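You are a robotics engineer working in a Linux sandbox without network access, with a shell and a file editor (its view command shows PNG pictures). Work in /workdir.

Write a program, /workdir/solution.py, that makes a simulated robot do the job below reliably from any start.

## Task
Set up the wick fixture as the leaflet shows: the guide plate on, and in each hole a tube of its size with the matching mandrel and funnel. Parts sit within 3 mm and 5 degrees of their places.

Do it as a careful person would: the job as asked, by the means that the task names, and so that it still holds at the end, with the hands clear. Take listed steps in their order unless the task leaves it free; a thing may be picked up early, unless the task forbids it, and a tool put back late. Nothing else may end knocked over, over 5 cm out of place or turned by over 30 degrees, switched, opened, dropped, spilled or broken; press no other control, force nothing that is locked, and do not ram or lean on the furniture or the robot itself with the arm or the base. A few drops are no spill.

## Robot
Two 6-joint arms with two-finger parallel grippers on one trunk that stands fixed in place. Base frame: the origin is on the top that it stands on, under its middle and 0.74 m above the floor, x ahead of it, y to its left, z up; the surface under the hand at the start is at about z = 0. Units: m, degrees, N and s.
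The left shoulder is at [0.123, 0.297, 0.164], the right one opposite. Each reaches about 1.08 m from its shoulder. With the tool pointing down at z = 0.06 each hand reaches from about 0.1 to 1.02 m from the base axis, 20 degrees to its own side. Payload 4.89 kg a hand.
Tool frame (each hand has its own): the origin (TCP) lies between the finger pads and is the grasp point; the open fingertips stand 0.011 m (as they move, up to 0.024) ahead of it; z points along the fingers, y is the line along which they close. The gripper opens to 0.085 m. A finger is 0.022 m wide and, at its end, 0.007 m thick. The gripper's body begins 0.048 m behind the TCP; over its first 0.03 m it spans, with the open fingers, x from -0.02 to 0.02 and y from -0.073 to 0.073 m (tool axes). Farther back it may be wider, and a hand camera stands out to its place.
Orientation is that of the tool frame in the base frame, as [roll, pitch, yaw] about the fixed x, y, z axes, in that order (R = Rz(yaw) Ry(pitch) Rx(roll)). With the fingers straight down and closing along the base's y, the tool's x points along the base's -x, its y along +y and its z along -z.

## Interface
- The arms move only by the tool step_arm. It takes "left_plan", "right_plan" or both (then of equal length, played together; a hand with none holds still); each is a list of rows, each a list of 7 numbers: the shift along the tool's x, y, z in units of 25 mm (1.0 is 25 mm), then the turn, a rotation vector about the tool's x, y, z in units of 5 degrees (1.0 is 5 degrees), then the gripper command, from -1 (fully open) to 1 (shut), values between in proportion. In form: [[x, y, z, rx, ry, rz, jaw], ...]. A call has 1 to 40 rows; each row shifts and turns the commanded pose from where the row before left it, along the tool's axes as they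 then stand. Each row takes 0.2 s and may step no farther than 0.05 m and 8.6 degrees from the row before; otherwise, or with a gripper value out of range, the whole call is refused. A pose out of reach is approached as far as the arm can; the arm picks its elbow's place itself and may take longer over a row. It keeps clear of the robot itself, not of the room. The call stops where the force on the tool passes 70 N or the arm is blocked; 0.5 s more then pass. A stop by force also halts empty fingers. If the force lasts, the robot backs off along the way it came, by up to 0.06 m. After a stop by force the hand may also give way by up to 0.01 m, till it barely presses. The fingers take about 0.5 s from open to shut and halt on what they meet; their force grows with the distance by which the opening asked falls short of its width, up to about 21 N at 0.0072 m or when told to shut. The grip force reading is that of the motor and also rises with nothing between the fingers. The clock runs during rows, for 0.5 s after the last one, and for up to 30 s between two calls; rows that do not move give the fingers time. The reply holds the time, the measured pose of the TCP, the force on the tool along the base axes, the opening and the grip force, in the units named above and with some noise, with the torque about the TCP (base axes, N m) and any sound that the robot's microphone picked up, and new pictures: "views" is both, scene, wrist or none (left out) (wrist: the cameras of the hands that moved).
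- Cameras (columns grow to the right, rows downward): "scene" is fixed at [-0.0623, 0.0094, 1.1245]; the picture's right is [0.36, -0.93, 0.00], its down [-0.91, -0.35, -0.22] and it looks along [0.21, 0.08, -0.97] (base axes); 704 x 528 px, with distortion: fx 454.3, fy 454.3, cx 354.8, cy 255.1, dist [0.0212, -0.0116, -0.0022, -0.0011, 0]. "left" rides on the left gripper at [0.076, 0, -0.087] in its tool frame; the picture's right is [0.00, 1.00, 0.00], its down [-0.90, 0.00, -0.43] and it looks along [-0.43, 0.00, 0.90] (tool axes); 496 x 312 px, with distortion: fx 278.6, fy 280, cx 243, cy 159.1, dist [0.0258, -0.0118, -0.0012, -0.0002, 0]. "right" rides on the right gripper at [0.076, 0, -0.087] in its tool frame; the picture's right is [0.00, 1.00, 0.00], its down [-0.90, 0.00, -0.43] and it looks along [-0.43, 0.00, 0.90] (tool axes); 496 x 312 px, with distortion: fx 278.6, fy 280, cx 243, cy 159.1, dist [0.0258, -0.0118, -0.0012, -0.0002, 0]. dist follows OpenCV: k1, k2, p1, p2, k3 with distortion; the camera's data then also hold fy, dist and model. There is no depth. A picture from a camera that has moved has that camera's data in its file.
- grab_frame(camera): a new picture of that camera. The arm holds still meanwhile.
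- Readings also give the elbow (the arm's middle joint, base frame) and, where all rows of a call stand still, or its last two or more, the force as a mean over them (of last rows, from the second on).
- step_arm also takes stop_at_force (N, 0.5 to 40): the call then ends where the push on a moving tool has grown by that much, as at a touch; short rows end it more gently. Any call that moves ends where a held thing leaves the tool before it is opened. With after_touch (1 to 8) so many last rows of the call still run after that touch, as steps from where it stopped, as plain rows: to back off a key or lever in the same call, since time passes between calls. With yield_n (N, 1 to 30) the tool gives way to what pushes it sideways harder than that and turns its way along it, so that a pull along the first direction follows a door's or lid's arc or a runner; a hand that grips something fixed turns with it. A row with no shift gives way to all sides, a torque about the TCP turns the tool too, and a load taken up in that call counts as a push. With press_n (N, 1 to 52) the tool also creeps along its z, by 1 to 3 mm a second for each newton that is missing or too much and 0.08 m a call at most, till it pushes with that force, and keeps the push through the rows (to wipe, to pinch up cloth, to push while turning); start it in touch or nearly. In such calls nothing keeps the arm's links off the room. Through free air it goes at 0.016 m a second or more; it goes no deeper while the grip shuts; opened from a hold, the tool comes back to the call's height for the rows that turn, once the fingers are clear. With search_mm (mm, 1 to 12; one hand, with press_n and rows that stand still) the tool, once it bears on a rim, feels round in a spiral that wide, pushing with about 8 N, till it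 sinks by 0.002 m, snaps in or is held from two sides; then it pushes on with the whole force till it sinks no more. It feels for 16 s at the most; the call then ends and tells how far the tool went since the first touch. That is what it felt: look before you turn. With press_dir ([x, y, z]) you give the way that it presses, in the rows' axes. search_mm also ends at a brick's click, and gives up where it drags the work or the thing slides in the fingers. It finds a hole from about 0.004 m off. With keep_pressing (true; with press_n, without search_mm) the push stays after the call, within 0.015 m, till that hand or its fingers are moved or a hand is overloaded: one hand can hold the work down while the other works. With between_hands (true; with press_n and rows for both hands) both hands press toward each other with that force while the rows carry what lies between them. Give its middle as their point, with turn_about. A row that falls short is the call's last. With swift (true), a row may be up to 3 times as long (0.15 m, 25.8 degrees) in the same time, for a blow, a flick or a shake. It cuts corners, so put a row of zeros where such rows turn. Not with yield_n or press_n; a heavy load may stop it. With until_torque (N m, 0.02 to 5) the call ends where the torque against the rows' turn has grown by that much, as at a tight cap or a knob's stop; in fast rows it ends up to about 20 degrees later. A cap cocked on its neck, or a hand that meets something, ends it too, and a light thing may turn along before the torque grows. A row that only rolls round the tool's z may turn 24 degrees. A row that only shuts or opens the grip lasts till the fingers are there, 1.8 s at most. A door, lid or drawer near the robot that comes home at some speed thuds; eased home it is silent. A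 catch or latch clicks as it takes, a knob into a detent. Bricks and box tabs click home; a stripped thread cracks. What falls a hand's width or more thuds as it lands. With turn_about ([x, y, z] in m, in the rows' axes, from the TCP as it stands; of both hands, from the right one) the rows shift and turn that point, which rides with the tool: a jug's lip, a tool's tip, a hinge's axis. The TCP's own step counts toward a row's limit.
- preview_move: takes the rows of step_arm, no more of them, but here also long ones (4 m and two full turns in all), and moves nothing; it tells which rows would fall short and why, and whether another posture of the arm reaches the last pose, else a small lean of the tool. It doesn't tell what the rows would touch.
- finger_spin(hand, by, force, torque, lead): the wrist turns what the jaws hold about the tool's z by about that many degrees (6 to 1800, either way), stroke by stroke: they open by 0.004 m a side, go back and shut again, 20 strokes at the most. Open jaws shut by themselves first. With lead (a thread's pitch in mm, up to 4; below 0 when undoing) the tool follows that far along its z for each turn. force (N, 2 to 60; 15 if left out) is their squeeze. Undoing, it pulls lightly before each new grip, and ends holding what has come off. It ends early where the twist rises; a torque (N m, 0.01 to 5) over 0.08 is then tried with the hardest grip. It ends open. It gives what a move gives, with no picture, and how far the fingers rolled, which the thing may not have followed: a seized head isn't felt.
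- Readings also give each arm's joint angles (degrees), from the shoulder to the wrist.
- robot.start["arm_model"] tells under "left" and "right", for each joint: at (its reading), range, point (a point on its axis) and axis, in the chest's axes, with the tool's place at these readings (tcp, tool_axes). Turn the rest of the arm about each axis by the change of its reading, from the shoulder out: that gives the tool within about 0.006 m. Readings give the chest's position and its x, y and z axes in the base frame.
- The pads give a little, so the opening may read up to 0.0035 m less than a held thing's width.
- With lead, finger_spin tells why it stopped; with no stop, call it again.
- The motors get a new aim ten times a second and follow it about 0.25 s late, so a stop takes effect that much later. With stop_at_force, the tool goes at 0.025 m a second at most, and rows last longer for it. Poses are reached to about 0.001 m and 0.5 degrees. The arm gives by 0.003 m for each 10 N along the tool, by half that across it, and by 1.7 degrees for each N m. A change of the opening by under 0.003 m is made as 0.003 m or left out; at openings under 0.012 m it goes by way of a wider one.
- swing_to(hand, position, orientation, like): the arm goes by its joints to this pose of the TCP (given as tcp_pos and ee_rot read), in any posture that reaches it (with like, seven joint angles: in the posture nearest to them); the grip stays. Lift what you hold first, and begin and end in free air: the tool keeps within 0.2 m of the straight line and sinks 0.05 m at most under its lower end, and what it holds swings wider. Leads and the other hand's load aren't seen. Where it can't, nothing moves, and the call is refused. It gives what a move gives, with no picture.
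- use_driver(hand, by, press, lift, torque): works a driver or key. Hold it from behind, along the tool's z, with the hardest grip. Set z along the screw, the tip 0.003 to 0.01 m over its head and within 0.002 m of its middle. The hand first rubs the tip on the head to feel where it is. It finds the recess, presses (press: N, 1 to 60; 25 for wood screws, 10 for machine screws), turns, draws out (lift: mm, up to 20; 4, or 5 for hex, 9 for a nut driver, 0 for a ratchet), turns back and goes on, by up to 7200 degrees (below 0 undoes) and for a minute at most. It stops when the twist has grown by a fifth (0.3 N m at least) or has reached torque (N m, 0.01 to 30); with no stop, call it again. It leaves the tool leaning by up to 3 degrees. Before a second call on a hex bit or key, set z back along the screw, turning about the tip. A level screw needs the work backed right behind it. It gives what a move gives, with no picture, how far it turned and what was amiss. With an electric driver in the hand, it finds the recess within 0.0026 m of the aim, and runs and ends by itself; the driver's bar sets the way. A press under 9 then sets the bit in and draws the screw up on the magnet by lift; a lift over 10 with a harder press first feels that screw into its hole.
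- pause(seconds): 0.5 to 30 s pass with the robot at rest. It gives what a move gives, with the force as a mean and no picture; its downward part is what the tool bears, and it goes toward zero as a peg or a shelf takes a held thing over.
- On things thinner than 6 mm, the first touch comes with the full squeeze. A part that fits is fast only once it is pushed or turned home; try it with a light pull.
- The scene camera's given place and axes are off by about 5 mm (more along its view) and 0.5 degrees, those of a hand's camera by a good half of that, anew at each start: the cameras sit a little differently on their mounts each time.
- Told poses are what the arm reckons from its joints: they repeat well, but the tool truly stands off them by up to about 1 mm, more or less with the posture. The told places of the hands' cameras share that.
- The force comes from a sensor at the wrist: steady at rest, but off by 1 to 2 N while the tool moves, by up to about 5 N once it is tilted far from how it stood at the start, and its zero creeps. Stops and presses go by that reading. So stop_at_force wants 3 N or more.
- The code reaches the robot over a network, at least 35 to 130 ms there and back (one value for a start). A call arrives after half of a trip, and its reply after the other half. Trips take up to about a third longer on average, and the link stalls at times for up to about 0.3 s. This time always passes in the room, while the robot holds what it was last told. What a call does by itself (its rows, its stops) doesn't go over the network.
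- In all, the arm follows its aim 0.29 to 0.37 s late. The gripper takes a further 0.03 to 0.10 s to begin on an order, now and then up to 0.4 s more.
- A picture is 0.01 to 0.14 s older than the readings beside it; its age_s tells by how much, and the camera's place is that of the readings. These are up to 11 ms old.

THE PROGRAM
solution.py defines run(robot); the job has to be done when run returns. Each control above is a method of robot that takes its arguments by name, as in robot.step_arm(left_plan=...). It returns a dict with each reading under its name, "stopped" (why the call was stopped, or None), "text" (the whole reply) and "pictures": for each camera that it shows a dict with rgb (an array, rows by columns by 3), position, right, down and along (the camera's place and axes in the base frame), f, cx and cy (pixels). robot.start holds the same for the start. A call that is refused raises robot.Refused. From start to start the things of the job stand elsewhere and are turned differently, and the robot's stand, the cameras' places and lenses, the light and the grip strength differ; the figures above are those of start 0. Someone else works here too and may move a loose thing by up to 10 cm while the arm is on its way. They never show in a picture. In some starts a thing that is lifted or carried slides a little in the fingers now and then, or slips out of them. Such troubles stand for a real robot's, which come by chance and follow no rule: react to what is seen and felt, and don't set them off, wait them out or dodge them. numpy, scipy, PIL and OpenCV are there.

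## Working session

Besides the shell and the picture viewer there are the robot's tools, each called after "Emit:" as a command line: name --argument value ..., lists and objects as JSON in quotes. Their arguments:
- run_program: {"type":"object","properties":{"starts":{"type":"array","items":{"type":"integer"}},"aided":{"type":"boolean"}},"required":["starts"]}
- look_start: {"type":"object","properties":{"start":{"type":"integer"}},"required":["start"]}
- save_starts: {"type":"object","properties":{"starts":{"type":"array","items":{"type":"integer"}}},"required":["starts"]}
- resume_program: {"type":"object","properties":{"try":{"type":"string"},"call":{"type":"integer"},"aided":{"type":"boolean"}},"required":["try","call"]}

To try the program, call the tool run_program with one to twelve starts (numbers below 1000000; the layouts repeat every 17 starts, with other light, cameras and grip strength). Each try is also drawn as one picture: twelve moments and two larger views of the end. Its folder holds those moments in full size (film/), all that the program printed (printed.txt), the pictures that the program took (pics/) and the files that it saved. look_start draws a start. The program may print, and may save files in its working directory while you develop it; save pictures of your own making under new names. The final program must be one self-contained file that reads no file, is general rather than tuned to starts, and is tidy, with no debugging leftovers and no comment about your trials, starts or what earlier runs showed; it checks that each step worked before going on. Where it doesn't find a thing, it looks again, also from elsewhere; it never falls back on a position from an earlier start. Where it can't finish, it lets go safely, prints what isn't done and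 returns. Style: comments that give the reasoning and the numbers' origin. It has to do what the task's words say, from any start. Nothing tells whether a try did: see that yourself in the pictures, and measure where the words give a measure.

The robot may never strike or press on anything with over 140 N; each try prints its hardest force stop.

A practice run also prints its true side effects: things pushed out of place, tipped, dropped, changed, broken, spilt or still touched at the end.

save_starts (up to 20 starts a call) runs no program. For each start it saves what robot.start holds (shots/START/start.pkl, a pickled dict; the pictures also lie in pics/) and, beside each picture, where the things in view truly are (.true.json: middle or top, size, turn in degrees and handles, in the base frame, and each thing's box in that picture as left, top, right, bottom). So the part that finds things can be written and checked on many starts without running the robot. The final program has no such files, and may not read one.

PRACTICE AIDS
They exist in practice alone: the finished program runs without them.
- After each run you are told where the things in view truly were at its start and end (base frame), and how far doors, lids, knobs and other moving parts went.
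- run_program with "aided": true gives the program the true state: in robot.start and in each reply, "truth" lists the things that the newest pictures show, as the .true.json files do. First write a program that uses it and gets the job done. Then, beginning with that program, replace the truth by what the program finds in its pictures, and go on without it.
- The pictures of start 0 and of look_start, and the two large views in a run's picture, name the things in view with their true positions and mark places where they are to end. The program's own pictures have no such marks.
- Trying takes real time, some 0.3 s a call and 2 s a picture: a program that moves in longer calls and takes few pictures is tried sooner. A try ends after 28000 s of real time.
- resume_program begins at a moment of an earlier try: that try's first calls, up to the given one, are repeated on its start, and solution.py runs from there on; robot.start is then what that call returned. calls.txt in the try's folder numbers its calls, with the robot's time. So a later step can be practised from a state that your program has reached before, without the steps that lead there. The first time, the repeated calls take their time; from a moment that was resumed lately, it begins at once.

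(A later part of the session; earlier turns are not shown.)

Emit:
run_program --starts '[56,57,48,59,60,61]' --aided true

```text
start 56: the program ran to its end; ended at 664 s after 480 calls; force stops 0; side effects: none; picture: runs/021_start56/film.png
truly, at the start (base frame, m): guide plate middle [0.49, 0.275, 0.005], turned 67.0 degrees; wide copper tube middle [0.4, 0.222, 0.06], turned -90.0 degrees; thick mandrel middle [0.4, -0.293, 0.068], turned -90.0 degrees; wide funnel middle [0.515, -0.442, 0.016], turned 10.0 degrees; narrow copper tube middle [0.4, 0.267, 0.06], turned -90.0 degrees; thin mandrel middle [0.4, -0.384, 0.068], turned -90.0 degrees; narrow copper tube middle [0.4, 0.132, 0.06], turned -90.0 degrees; thin mandrel middle [0.401, -0.429, 0.068], turned -90.0 degrees; narrow funnel middle [0.303, -0.309, 0.016], turned 162.0 degrees; wide copper tube middle [0.4, 0.177, 0.06], turned -90.0 degrees; thick mandrel middle [0.4, -0.338, 0.068], turned -90.0 degrees; wide funnel middle [0.41, 0.014, 0.016], turned 40.0 degrees; wick leaflet middle [0.576, -0.099, 0.133], turned -86.0 degrees; starter kit leaflet middle [0.901, -0.6, 0.133], turned 90.0 degrees
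truly, at the end (base frame, m): guide plate middle [0.34, -0.08, 0.067], turned -90.0 degrees; wide copper tube middle [0.34, -0.012, 0.063], turned -136.0 degrees; thick mandrel middle [0.34, -0.011, 0.082], turned -90.0 degrees; wide funnel middle [0.34, -0.146, 0.124], turned -37.0 degrees; narrow copper tube middle [0.34, -0.057, 0.063], turned -45.0 degrees; thin mandrel middle [0.34, -0.057, 0.083], turned -60.0 degrees; narrow funnel middle [0.34, -0.102, 0.124], turned -46.0 degrees; narrow copper tube middle [0.34, -0.102, 0.063], turned -119.0 degrees; thin mandrel middle [0.34, -0.102, 0.083], turned -89.0 degrees; narrow funnel middle [0.34, -0.057, 0.124], turned 102.0 degrees; wide copper tube middle [0.34, -0.147, 0.063], turned -75.0 degrees; thick mandrel middle [0.34, -0.146, 0.082], turned -105.0 degrees; wide funnel middle [0.34, -0.012, 0.124], turned 10.0 degrees
narrow tube: the narrow tube does not look home
The fixture is set up.
calls 481 pics 123 sim 663.9 cpu 48

start 57: the program ran to its end; ended at 742 s after 550 calls; force stops 0; side effects: none; picture: runs/021_start57/film.png
truly, at the start (base frame, m): guide plate middle [0.188, 0.098, 0.005], turned -97.0 degrees; wide copper tube middle [0.35, 0.272, 0.06], turned -90.0 degrees; thick mandrel middle [0.35, -0.243, 0.068], turned -90.0 degrees; wide funnel middle [0.127, -0.104, 0.016], turned -38.0 degrees; thin mandrel middle [0.35, -0.334, 0.068], turned -90.0 degrees; narrow funnel middle [0.196, -0.096, 0.016], turned -33.0 degrees; narrow copper tube middle [0.35, 0.182, 0.06], turned -90.0 degrees; thin mandrel middle [0.351, -0.378, 0.068], turned -90.0 degrees; narrow funnel middle [0.249, -0.223, 0.016], turned -24.0 degrees; wide copper tube middle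 [0.35, 0.227, 0.06], turned -90.0 degrees; thick mandrel middle [0.35, -0.288, 0.068], turned -90.0 degrees; wide funnel middle [0.106, 0.009, 0.016], turned -107.0 degrees; wick leaflet middle [0.503, -0.071, 0.133], turned -96.0 degrees; starter kit leaflet middle [0.851, -0.55, 0.133], turned 90.0 degrees
truly, at the end (base frame, m): guide plate middle [0.29, -0.03, 0.067], turned 90.0 degrees; wide copper tube middle [0.29, 0.038, 0.063], turned -46.0 degrees; thick mandrel middle [0.29, 0.038, 0.082], turned -90.0 degrees; wide funnel middle [0.29, 0.038, 0.124], turned -81.0 degrees; narrow copper tube middle [0.29, -0.008, 0.063], turned -135.0 degrees; thin mandrel middle [0.29, -0.008, 0.083], turned -60.0 degrees; narrow funnel middle [0.29, -0.008, 0.124], turned -94.0 degrees; narrow copper tube middle [0.29, -0.052, 0.063], turned -135.0 degrees; thin mandrel middle [0.29, -0.052, 0.083], turned -72.0 degrees; narrow funnel middle [0.291, -0.052, 0.124], turned -88.0 degrees; wide copper tube middle [0.29, -0.097, 0.063], turned -88.0 degrees; thick mandrel middle [0.29, -0.097, 0.082], turned -75.0 degrees; wide funnel middle [0.29, -0.097, 0.124], turned -125.0 degrees
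plate: the plate has slipped out
wide funnel: the wide funnel has moved
The fixture is set up.
calls 551 pics 143 sim 742.3 cpu 52

start 48: the program ran to its end; ended at 711 s after 489 calls; force stops 0; side effects: none; picture: runs/021_start48/film.png
truly, at the start (base frame, m): guide plate middle [0.198, 0.422, 0.005], turned -122.0 degrees; wide copper tube middle [0.35, 0.372, 0.06], turned -90.0 degrees; thick mandrel middle [0.35, -0.143, 0.068], turned -90.0 degrees; wide funnel middle [0.272, -0.162, 0.016], turned 19.0 degrees; narrow copper tube middle [0.35, 0.417, 0.06], turned -90.0 degrees; thin mandrel middle [0.35, -0.234, 0.068], turned -90.0 degrees; narrow copper tube middle [0.35, 0.282, 0.06], turned -90.0 degrees; thin mandrel middle [0.351, -0.278, 0.068], turned -90.0 degrees; narrow funnel middle [0.19, -0.231, 0.016], turned -153.0 degrees; wide copper tube middle [0.35, 0.327, 0.06], turned -90.0 degrees; thick mandrel middle [0.35, -0.188, 0.068], turned -90.0 degrees; wide funnel middle [0.137, 0.087, 0.016], turned 119.0 degrees; wick leaflet middle [0.54, 0.017, 0.133], turned -90.0 degrees; starter kit leaflet middle [0.851, -0.45, 0.133], turned 90.0 degrees
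truly, at the end (base frame, m): guide plate middle [0.29, 0.07, 0.067], turned 90.0 degrees; wide copper tube middle [0.29, 0.138, 0.063], turned -45.0 degrees; thick mandrel middle [0.29, 0.137, 0.083], turned -90.0 degrees; wide funnel middle [0.29, 0.138, 0.124], turned 81.0 degrees; narrow copper tube middle [0.29, 0.093, 0.063], turned -135.0 degrees; thin mandrel middle [0.291, 0.093, 0.083], turned -61.0 degrees; narrow funnel middle [0.29, 0.047, 0.124], turned 155.0 degrees; narrow copper tube middle [0.29, 0.047, 0.063], turned -135.0 degrees; thin mandrel middle [0.29, 0.047, 0.083], turned -59.0 degrees; narrow funnel middle [0.291, 0.093, 0.124], turned 148.0 degrees; wide copper tube middle [0.29, 0.003, 0.063], turned -90.0 degrees; thick mandrel middle [0.29, 0.003, 0.082], turned -60.0 degrees; wide funnel middle [0.29, 0.003, 0.124], turned 164.0 degrees
plate: the left arm finds no clear way
The fixture is set up.
calls 490 pics 125 sim 710.8 cpu 56

start 59: the program ran to its end; ended at 625 s after 460 calls; force stops 0; side effects: none; picture: runs/021_start59/film.png
truly, at the start (base frame, m): guide plate middle [0.141, 0.161, 0.005], turned 91.0 degrees; wide copper tube middle [0.4, 0.272, 0.06], turned -90.0 degrees; thick mandrel middle [0.4, -0.243, 0.068], turned -90.0 degrees; wide funnel middle [0.414, -0.11, 0.016], turned -82.0 degrees; narrow copper tube middle [0.4, 0.317, 0.06], turned -90.0 degrees; thin mandrel middle [0.4, -0.334, 0.068], turned -90.0 degrees; narrow funnel middle [0.285, 0.163, 0.016], turned 98.0 degrees; narrow copper tube middle [0.4, 0.182, 0.06], turned -90.0 degrees; thin mandrel middle [0.401, -0.379, 0.068], turned -90.0 degrees; narrow funnel middle [0.243, -0.067, 0.016], turned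 -57.0 degrees; wide copper tube middle [0.4, 0.227, 0.06], turned -90.0 degrees; thick mandrel middle [0.4, -0.288, 0.068], turned -90.0 degrees; wide funnel middle [0.417, 0.029, 0.016], turned 84.0 degrees; wick leaflet middle [0.574, -0.082, 0.133], turned -96.0 degrees
truly, at the end (base frame, m): guide plate middle [0.34, -0.03, 0.067], turned -90.0 degrees; wide copper tube middle [0.34, 0.038, 0.063], turned -45.0 degrees; thick mandrel middle [0.341, 0.038, 0.083], turned -90.0 degrees; wide funnel middle [0.34, -0.098, 0.124], turned -64.0 degrees; narrow copper tube middle [0.341, -0.007, 0.063], turned -45.0 degrees; thin mandrel middle [0.341, -0.007, 0.083], turned -120.0 degrees; narrow funnel middle [0.341, -0.008, 0.124], turned 159.0 degrees; narrow copper tube middle [0.34, -0.052, 0.063], turned -135.0 degrees; thin mandrel middle [0.34, -0.052, 0.083], turned -120.0 degrees; narrow funnel middle [0.34, -0.052, 0.124], turned 3.0 degrees; wide copper tube middle [0.34, -0.098, 0.063], turned 0.0 degrees; thick mandrel middle [0.34, -0.098, 0.082], turned -90.0 degrees; wide funnel middle [0.34, 0.038, 0.124], turned 174.0 degrees
The fixture is set up.
calls 461 pics 121 sim 624.5 cpu 47

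start 60: the program ran to its end; ended at 734 s after 514 calls; force stops 0; side effects: none; picture: runs/021_start60/film.png
truly, at the start (base frame, m): guide plate middle [0.05, 0.255, 0.005], turned -40.0 degrees; wide copper tube middle [0.25, 0.322, 0.06], turned -90.0 degrees; thick mandrel middle [0.25, -0.193, 0.068], turned -90.0 degrees; wide funnel middle [0.069, -0.139, 0.016], turned 156.0 degrees; narrow copper tube middle [0.25, 0.367, 0.06], turned -90.0 degrees; thin mandrel middle [0.25, -0.284, 0.068], turned -90.0 degrees; narrow funnel middle [0.105, -0.039, 0.016], turned -125.0 degrees; narrow copper tube middle [0.25, 0.232, 0.06], turned -90.0 degrees; thin mandrel middle [0.251, -0.328, 0.068], turned -90.0 degrees; narrow funnel middle [0.323, -0.234, 0.016], turned -92.0 degrees; wide copper tube middle [0.25, 0.277, 0.06], turned -90.0 degrees; thick mandrel middle [0.25, -0.238, 0.068], turned -90.0 degrees; wide funnel middle [0.132, -0.151, 0.016], turned 161.0 degrees; wick leaflet middle [0.407, 0.117, 0.133], turned -91.0 degrees; starter kit leaflet middle [0.751, -0.5, 0.133], turned 90.0 degrees
truly, at the end (base frame, m): guide plate middle [0.19, 0.02, 0.067], turned -90.0 degrees; wide copper tube middle [0.19, 0.087, 0.063], turned -75.0 degrees; thick mandrel middle [0.19, 0.087, 0.082], turned -90.0 degrees; wide funnel middle [0.189, -0.048, 0.124], turned 111.0 degrees; narrow copper tube middle [0.189, 0.042, 0.063], turned 75.0 degrees; thin mandrel middle [0.189, 0.042, 0.083], turned -105.0 degrees; narrow funnel middle [0.19, -0.002, 0.124], turned -134.0 degrees; narrow copper tube middle [0.19, -0.002, 0.063], turned -60.0 degrees; thin mandrel middle [0.189, -0.003, 0.083], turned -105.0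 degrees; narrow funnel middle [0.189, 0.042, 0.124], turned -152.0 degrees; wide copper tube middle [0.19, -0.048, 0.063], turned -15.0 degrees; thick mandrel middle [0.189, -0.048, 0.082], turned -105.0 degrees; wide funnel middle [0.19, 0.088, 0.124], turned 116.0 degrees; starter kit leaflet middle [0.751, -0.5, 0.133], turned 90.0 degrees
plate: stopped in row 4 (left hand): the held thing left the tool; the commanded pose is now the measured one
The fixture is set up.
calls 515 pics 135 sim 734.2 cpu 65

start 61: the program ran to its end; ended at 672 s after 474 calls; force stops 0; side effects: none; picture: runs/021_start61/film.png
truly, at the start (base frame, m): wide copper tube middle [0.4, 0.422, 0.06], turned -90.0 degrees; thick mandrel middle [0.4, -0.093, 0.068], turned -90.0 degrees; wide funnel middle [0.085, -0.038, 0.016], turned -29.0 degrees; narrow copper tube middle [0.4, 0.467, 0.06], turned -90.0 degrees; thin mandrel middle [0.4, -0.184, 0.068], turned -90.0 degrees; narrow funnel middle [0.418, 0.037, 0.016], turned 112.0 degrees; narrow copper tube middle [0.4, 0.332, 0.06], turned -90.0 degrees; thin mandrel middle [0.401, -0.229, 0.068], turned -90.0 degrees; narrow funnel middle [0.556, -0.138, 0.016], turned 37.0 degrees; wide copper tube middle [0.4, 0.377, 0.06], turned -90.0 degrees; thick mandrel middle [0.4, -0.138, 0.068], turned -90.0 degrees; wide funnel middle [0.221, 0.186, 0.016], turned 86.0 degrees; wick leaflet middle [0.579, 0.107, 0.133], turned -90.0 degrees
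truly, at the end (base frame, m): guide plate middle [0.34, 0.12, 0.067], turned -90.0 degrees; wide copper tube middle [0.34, 0.188, 0.063], turned -135.0 degrees; thick mandrel middle [0.34, 0.189, 0.082], turned -90.0 degrees; wide funnel middle [0.34, 0.053, 0.124], turned -44.0 degrees; narrow copper tube middle [0.34, 0.142, 0.063], turned -135.0 degrees; thin mandrel middle [0.339, 0.142, 0.083], turned -45.0 degrees; narrow funnel middle [0.34, 0.143, 0.124], turned 141.0 degrees; narrow copper tube middle [0.34, 0.098, 0.063], turned -135.0 degrees; thin mandrel middle [0.34, 0.098, 0.083], turned -135.0 degrees; narrow funnel middle [0.34, 0.097, 0.124], turned 23.0 degrees; wide copper tube middle [0.34, 0.053, 0.063], turned -89.0 degrees; thick mandrel middle [0.34, 0.054, 0.082], turned -45.0 degrees; wide funnel middle [0.341, 0.188, 0.124], turned 130.0 degrees
The fixture is set up.
calls 475 pics 121 sim 671.7 cpu 44
```

```bash
cd /workdir; python dev/sm.py 021 | grep -v "^[0-9]* fun" | sed 's/ L[.0-9]*//g; s/ C\[[^ ]*//' | cut -c1-190
```

```text
== 021_start48
68 pla l
    73 no way left 0 False
    74 no way left 0.025 False
    75 no way left 0.05 False
    75 SETBACK plate the left arm finds no clear way T[guide [-0.1,0.3,0.0] tilt 0 yaw -122.0]
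    86 examined plate [198.4,422.4,10.0][57.8,-0.0,0.0] 0.004936 0.7012 3 T[guide [0.4,0.4,0.0] tilt 0 yaw -122.0]
86 pla l H101 p0.4 s.84/.84 [1.4,0.7,-1.1]t0 f-1 K[0.1,-0.1,1.5].80 [1.0,-0.5,1.6]t0
106 tub l H128 p-0.3 s.64/.64 [1.2,-0.1,1.2]t0 f11 r48 f1 K[0.7,1.1,0.3].82 [0.8,-0.4,0.4]t0
141 tub l H164 p-0.2 s.74/.74 [1.2,-0.2,0.8]t0 f53 f11 r80 f3 K[1.0,0.7,0.4].89 [0.2,0.0,0.6]t1
184 tub l H207 p0.0 s.64/.64 [0.8,0.2,0.0]t0 f1 K[0.1,0.4,0.2].82 [0.5,0.2,0.3]t0
213 tub l H236 p0.5 s.64/.64 [0.4,-0.2,1.2]t0 f1 K[0.2,0.2,0.7].77 [0.8,-0.8,0.8]t0
242 man r H266 p0.7 s.50/.50 [0.1,0.9,3.1]t2 f2 K[-0.0,-2.1,-0.9].45 [2.7,0.5,-0.9]t1
272 man r H296 p0.4 s.52/.53 [0.5,-0.1,1.8]t1 f1 K[0.9,0.3,2.7].39 [-1.0,0.2,2.7]t0
303 man r H326 p-0.3 s.68/.68 [0.6,0.3,2.1]t0 f2 K[1.9,-0.9,-2.1].43 [0.3,0.2,-2.2]t0
332 man r H357 p-0.3 s.64/.63 [0.7,0.3,2.1]t1 f2 K[0.0,-0.9,-2.4].54 [1.3,0.5,-2.4]t0
    445 no way left 0 True
    445 no way left 0.025 True
    445 no way left 0.05 True
 H449 p-0.6 s.68/.68 [0.3,0.5,2.0]t1 f3 K[0.4,-0.0,2.5].78 [0.5,0.8,2.4]t0
== 021_start56
68 pla l H83 p-0.0 s.62/.62 [0.1,-0.2,1.5]t0 f1 K[-0.0,-0.4,1.7].85 [0.5,0.5,1.8]t0
88 tub l H109 p-0.3 s.67/.66 [-0.1,0.5,1.2]t0 f53 f11 r56 f1 K[-1.4,-1.4,0.7].77 [0.3,-0.3,0.8]t2
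125 tub l H148 p-0.1 s.69/.69 [-0.3,0.6,1.2]t0 f53 f11 r8 f0 K[0.9,0.1,0.1].85 [0.5,2.1,0.2]t1
158 tub l H181 p-0.2 s.59/.59 [-0.3,0.8,1.6]t0 f1 K[0.0,-0.3,0.9].81 [-0.3,1.1,0.9]t0
187 tub l H211 p-0.1 s.63/.63 [0.3,0.9,0.4]t0 f53 f0 K[2.4,-2.2,1.0].69 [1.4,2.4,1.0]t2
    219 SETBACK narrow tube the narrow tube does not look home T[narrow [-1.0,0.0,0.1] tilt 2 yaw -45.0]
 K[0.9,-1.5,0.8].74 [0.4,2.1,0.8]t2
    231 examined narrow tube [341.1,-55.2,8.8][90.1,0.3,0.3] 0.3903 0.7458 3 T[narrow [0.4,2.1,0.8] tilt 2 yaw -45.0]
231 man r H253 p0.4 s.57/.57 [-0.5,1.2,1.3]t1 f1 K[-0.7,-2.1,1.2].44 [0.0,1.6,1.3]t1
259 man r H284 p0.7 s.57/.57 [0.3,0.8,3.1]t0 f2 K[0.0,2.0,-2.6].40 [-3.3,-0.0,-2.6]t0
290 man r H316 p0.1 s.70/.70 [0.8,1.2,1.9]t0 f2 K[0.2,-0.9,-2.6].36 [-0.4,0.2,-2.6]t0
322 man r H346 p-0.2 s.69/.69 [0.4,0.4,2.1]t0 f1 K[1.0,-0.1,0.6].59 [0.7,0.8,0.6]t0
== 021_start57
68 pla l
    80 SETBACK plate the plate has slipped out T[guide [-1.0,-0.3,0.1] tilt 0 yaw -98.0]
    91 examined plate [189.9,97.5,10.2][81.7,-0.0,-0.0] 0.02094 0.8394 3 T[guide [0.9,-0.5,0.2] tilt 0 yaw -98.0]
91 pla l H106 p0.2 s.56/.56 [0.5,-0.6,0.9]t0 f1 K[-0.2,0.4,0.6].81 [0.3,-1.2,0.7]t0
111 tub l H132 p-0.7 s.63/.63 [0.8,-0.4,1.3]t0 f53 f11 r56 f1 K[-0.7,0.3,0.8].82 [0.2,-1.2,0.8]t1
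148 tub l H171 p0.3 s.67/.67 [0.5,-0.3,1.8]t0 f53 f1 K[0.6,0.3,1.7].90 [0.3,-1.0,1.8]t1
179 tub l H203 p-0.3 s.63/.63 [0.5,-0.8,1.5]t0 f1 K[-0.2,0.4,0.4].84 [0.2,-0.7,0.4]t0
209 tub l H232 p0.4 s.68/.68 [-0.1,-0.1,1.1]t0 f53 f10 r72 f0 K[-0.6,0.1,0.6].86 [0.7,-0.9,0.7]t1
250 man r H274 p1.7 s.64/.64 [-0.2,-0.9,1.8]t2 f1 K[0.1,-0.9,0.1].61 [1.2,-0.8,0.0]t0
280 man r H303 p0.5 s.61/.61 [-0.4,-0.9,1.7]t1 f1 K[0.1,0.8,5.0].77 [-1.1,-0.8,4.9]t0
309 man r H334 p-0.3 s.67/.67 [0.0,-0.9,2.2]t0 f1 K[0.9,-1.0,0.2].48 [1.7,-0.0,0.1]t0
340 man r H364 p0.0 s.62/.63 [0.2,-0.5,2.1]t0 f2 K[0.8,-0.3,-3.1].39 [0.1,-0.2,-3.2]t0
    379 SETBACK wide funnel the wide funnel has moved T[wide [34.1,41.4,-0.0] tilt 0 yaw -110.0]
    390 examined wide funnel [103.1,-9.9,10.0][90.6,80.0,0.0] 80 0.07365 3 T[wide [29.9,34.8,-3.3] tilt 0 yaw -110.0]
    426 examined wide funnel [72.7,-29.4,0.0][0.7,-0.0,-0.0] 0.001479 0.725 3 T[wide [-0.3,-0.4,0.0] tilt 0 yaw -110.0]
== 021_start59
68 pla l H85 p0.6 s.55/.55 [0.7,0.5,1.0]t0 f1 K[0.2,-0.2,0.9].87 [0.6,0.2,1.0]t0
90 tub l H112 p0.1 s.69/.69 [0.5,0.2,0.2]t0 f0 K[-0.0,-0.8,-0.1].80 [0.8,0.5,0.0]t0
118 tub l H142 p0.6 s.70/.70 [1.0,0.4,0.1]t0 f10 r32 f-0 K[-0.1,-0.3,1.8].76 [0.0,0.4,1.9]t1
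153 tub l H176 p0.6 s.73/.73 [0.3,0.3,-0.0]t0 f-0 K[0.2,0.6,-0.1].85 [-0.2,-0.1,-0.0]t0
182 tub l H207 p0.4 s.75/.75 [0.9,0.7,0.4]t0 f10 r16 f-0 K[-0.3,0.0,0.7].91 [0.4,0.4,0.8]t0
216 man r H240 p1.1 s.65/.65 [-0.1,-0.4,0.4]t1 f0 K[0.9,0.1,-1.1].54 [-0.5,-0.9,-0.9]t0
246 man r H269 p-0.1 s.57/.57 [-0.1,-0.4,0.3]t1 f-0 K[0.1,-0.7,-0.0].58 [-0.6,-0.6,0.2]t0
275 man r H298 p0.1 s.62/.62 [-0.4,0.1,2.2]t0 f2 K[-0.9,-1.8,-1.7].43 [-0.2,-0.3,-1.5]t0
304 man r H328 p0.3 s.67/.67 [0.1,-0.0,1.1]t0 f1 K[-0.1,-1.0,-0.2].63 [0.4,-0.9,-0.0]t0
== 021_start60
62 pla l
    76 SETBACK plate stopped in row 4 (left hand): the held thing left the tool; the commanded pose is now the measured one T[guide [-14.9,33.2,0.1] tilt 0 yaw -49.0]
    87 examined plate [32.9,253.6,10.1][136.2,-0.0,0.0] 0.03877 0.254 3 T[guide [-31.1,32.6,0.1] tilt 0 yaw -49.0]
    125 examined plate [63.6,220.9,10.2][131.4,0.0,0.0] 0.03382 0.7717 3 T[guide [-0.4,-0.1,0.2] tilt 0 yaw -49.0]
125 pla l H140 p-0.2 s.63/.63 [-0.5,-0.6,0.7]t0 f1 K[-0.1,-0.3,0.8].84 [-0.2,-0.7,0.8]t0
145 tub l H166 p-0.3 s.69/.69 [-0.4,-0.4,-0.1]t0 f0 K[0.2,-0.1,-0.1].85 [0.1,-0.8,-0.0]t0
172 tub l H195 p0.3 s.73/.73 [-0.6,-1.0,0.5]t0 f52 f10 r24 f-1 K[1.0,0.3,-0.4].88 [-0.4,-0.2,-0.3]t0
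207 tub l H230 p0.1 s.70/.70 [-0.3,-0.0,-0.2]t0 f52 f-1 K[0.0,-0.8,-0.1].84 [-0.0,-0.1,-0.0]t0
238 tub l H261 p0.2 s.70/.70 [-1.2,-0.3,0.6]t0 f53 f10 r48 f0 K[0.5,0.2,0.2].83 [-0.7,-0.8,0.3]t0
276 man r H301 p1.2 s.47/.48 [0.0,0.5,2.0]t1 f1 K[-0.2,-0.0,-1.0].68 [1.3,-2.1,-0.9]t0
307 man r H330 p-0.3 s.54/.54 [0.0,-0.5,1.2]t0 f1 K[-1.0,1.1,0.1].59 [-0.1,-1.5,0.2]t0
336 man r H360 p0.0 s.62/.62 [-0.2,0.4,1.6]t1 f1 K[-1.0,1.0,0.3].41 [0.4,-0.6,0.4]t0
367 man r
    386 no way left 0 True
    386 no way left 0.025 True
    386 no way left 0.05 True
    386 no way left 0 True
    386 no way left 0.025 True
    386 no way left 0.05 True
    386 no way left 0 True
    386 no way left 0.025 True
    386 no way left 0.05 True
 H387 p0.1 s.65/.64 [-0.7,-1.2,0.6]t0 f0 K[-0.8,-0.5,-0.8].43 [-0.1,-1.1,-0.7]t0
== 021_start61
70 pla l H87 p0.3 s.56/.56 [-0.4,1.2,0.1]t0 f20 f-1 K[1.0,0.3,0.1].81 [-0.3,0.8,0.3]t0
94 tub l H115 p0.5 s.66/.66 [-0.6,-0.7,0.9]t0 f53 f1 K[0.1,-0.7,0.3].75 [0.6,-0.6,0.5]t1
123 tub l H147 p0.2 s.72/.72 [0.4,0.4,0.8]t0 f10 r32 f-0 K[0.3,-0.3,-0.0].89 [0.2,0.9,0.2]t0
158 tub l H182 p0.4 s.67/.67 [-0.4,-0.1,0.8]t0 f53 f11 r48 f1 K[0.8,-0.3,0.0].81 [0.3,0.1,0.2]t0
197 tub l H220 p0.6 s.70/.70 [-0.5,0.5,1.5]t0 f53 f-0 K[1.0,0.5,1.2].76 [-0.6,1.2,1.4]t1
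228 man r H253 p-0.2 s.58/.58 [-1.1,1.3,1.5]t0 f1 K[1.1,-0.7,0.2].49 [-0.4,0.6,0.2]t0
259 man r H283 p0.4 s.57/.58 [-1.1,0.4,1.7]t1 f1 K[-0.0,0.8,0.6].56 [-0.1,0.4,0.6]t0
289 man r H313 p-0.2 s.73/.73 [-0.7,0.7,1.1]t0 f1 K[1.0,-0.9,1.1].45 [-0.0,0.5,1.0]t0
319 man r H342 p-0.2 s.70/.70 [-0.4,0.2,1.0]t0 f0 K[1.1,0.1,-0.2].44 [-0.3,0.7,-0.3]t0
```

```bash
cd /workdir; ls; ls dev; cat dev/build.sh; wc -l dev/p*.py; ls runs | tail -20
```

```text
dev
pics
runs
shots
solution.py
start0
tmp
base.py
build.sh
devlog.py
draw.py
ex1.py
ex2.py
ex3.py
ex4.py
ex5.py
ex6.py
ex7.py
feas.py
fitcol.py
fitcol2.py
geo.py
layouts.py
lg.py
mont.py
old_p6_job.py.txt
old_p6_v1.txt
old_p7_v1.txt
p1_model.py
p2_vision.py
p3_hand.py
p4_search.py
p5_place.py
p6_sight.py
p7_job.py
rp.py
slips.py
sm.py
t1.py
t10.py
t2.py
t3.py
t4.py
t5.py
t6.py
t7.py
t8.py
t9.py
#!/bin/bash
# build.sh dev ['{"max":3,"tube":0.3}'] | final
cd /workdir/dev
if [ "$1" = final ]; then cat p[0-9]_*.py | grep -v '#D$' > ../solution.py; else cat p[0-9]_*.py devlog.py | sed "s/^INJECT = None #INJ/INJECT = ${2:-None}/" > ../solution.py; fi
python -m py_compile ../solution.py && wc -l ../solution.py; rm -rf ../__pycache__
  284 dev/p1_model.py
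  327 dev/p2_vision.py
  184 dev/p3_hand.py
  132 dev/p4_search.py
  272 dev/p5_place.py
  202 dev/p6_sight.py
  320 dev/p7_job.py
 1721 total
018_start47
018_start48
018_start49
018_start50
018_start51
018_start52
018_start53
018_start54
018_start55
018_start56
018_start57
018_start58
019_start56
020_start56
021_start48
021_start56
021_start57
021_start59
021_start60
021_start61
```

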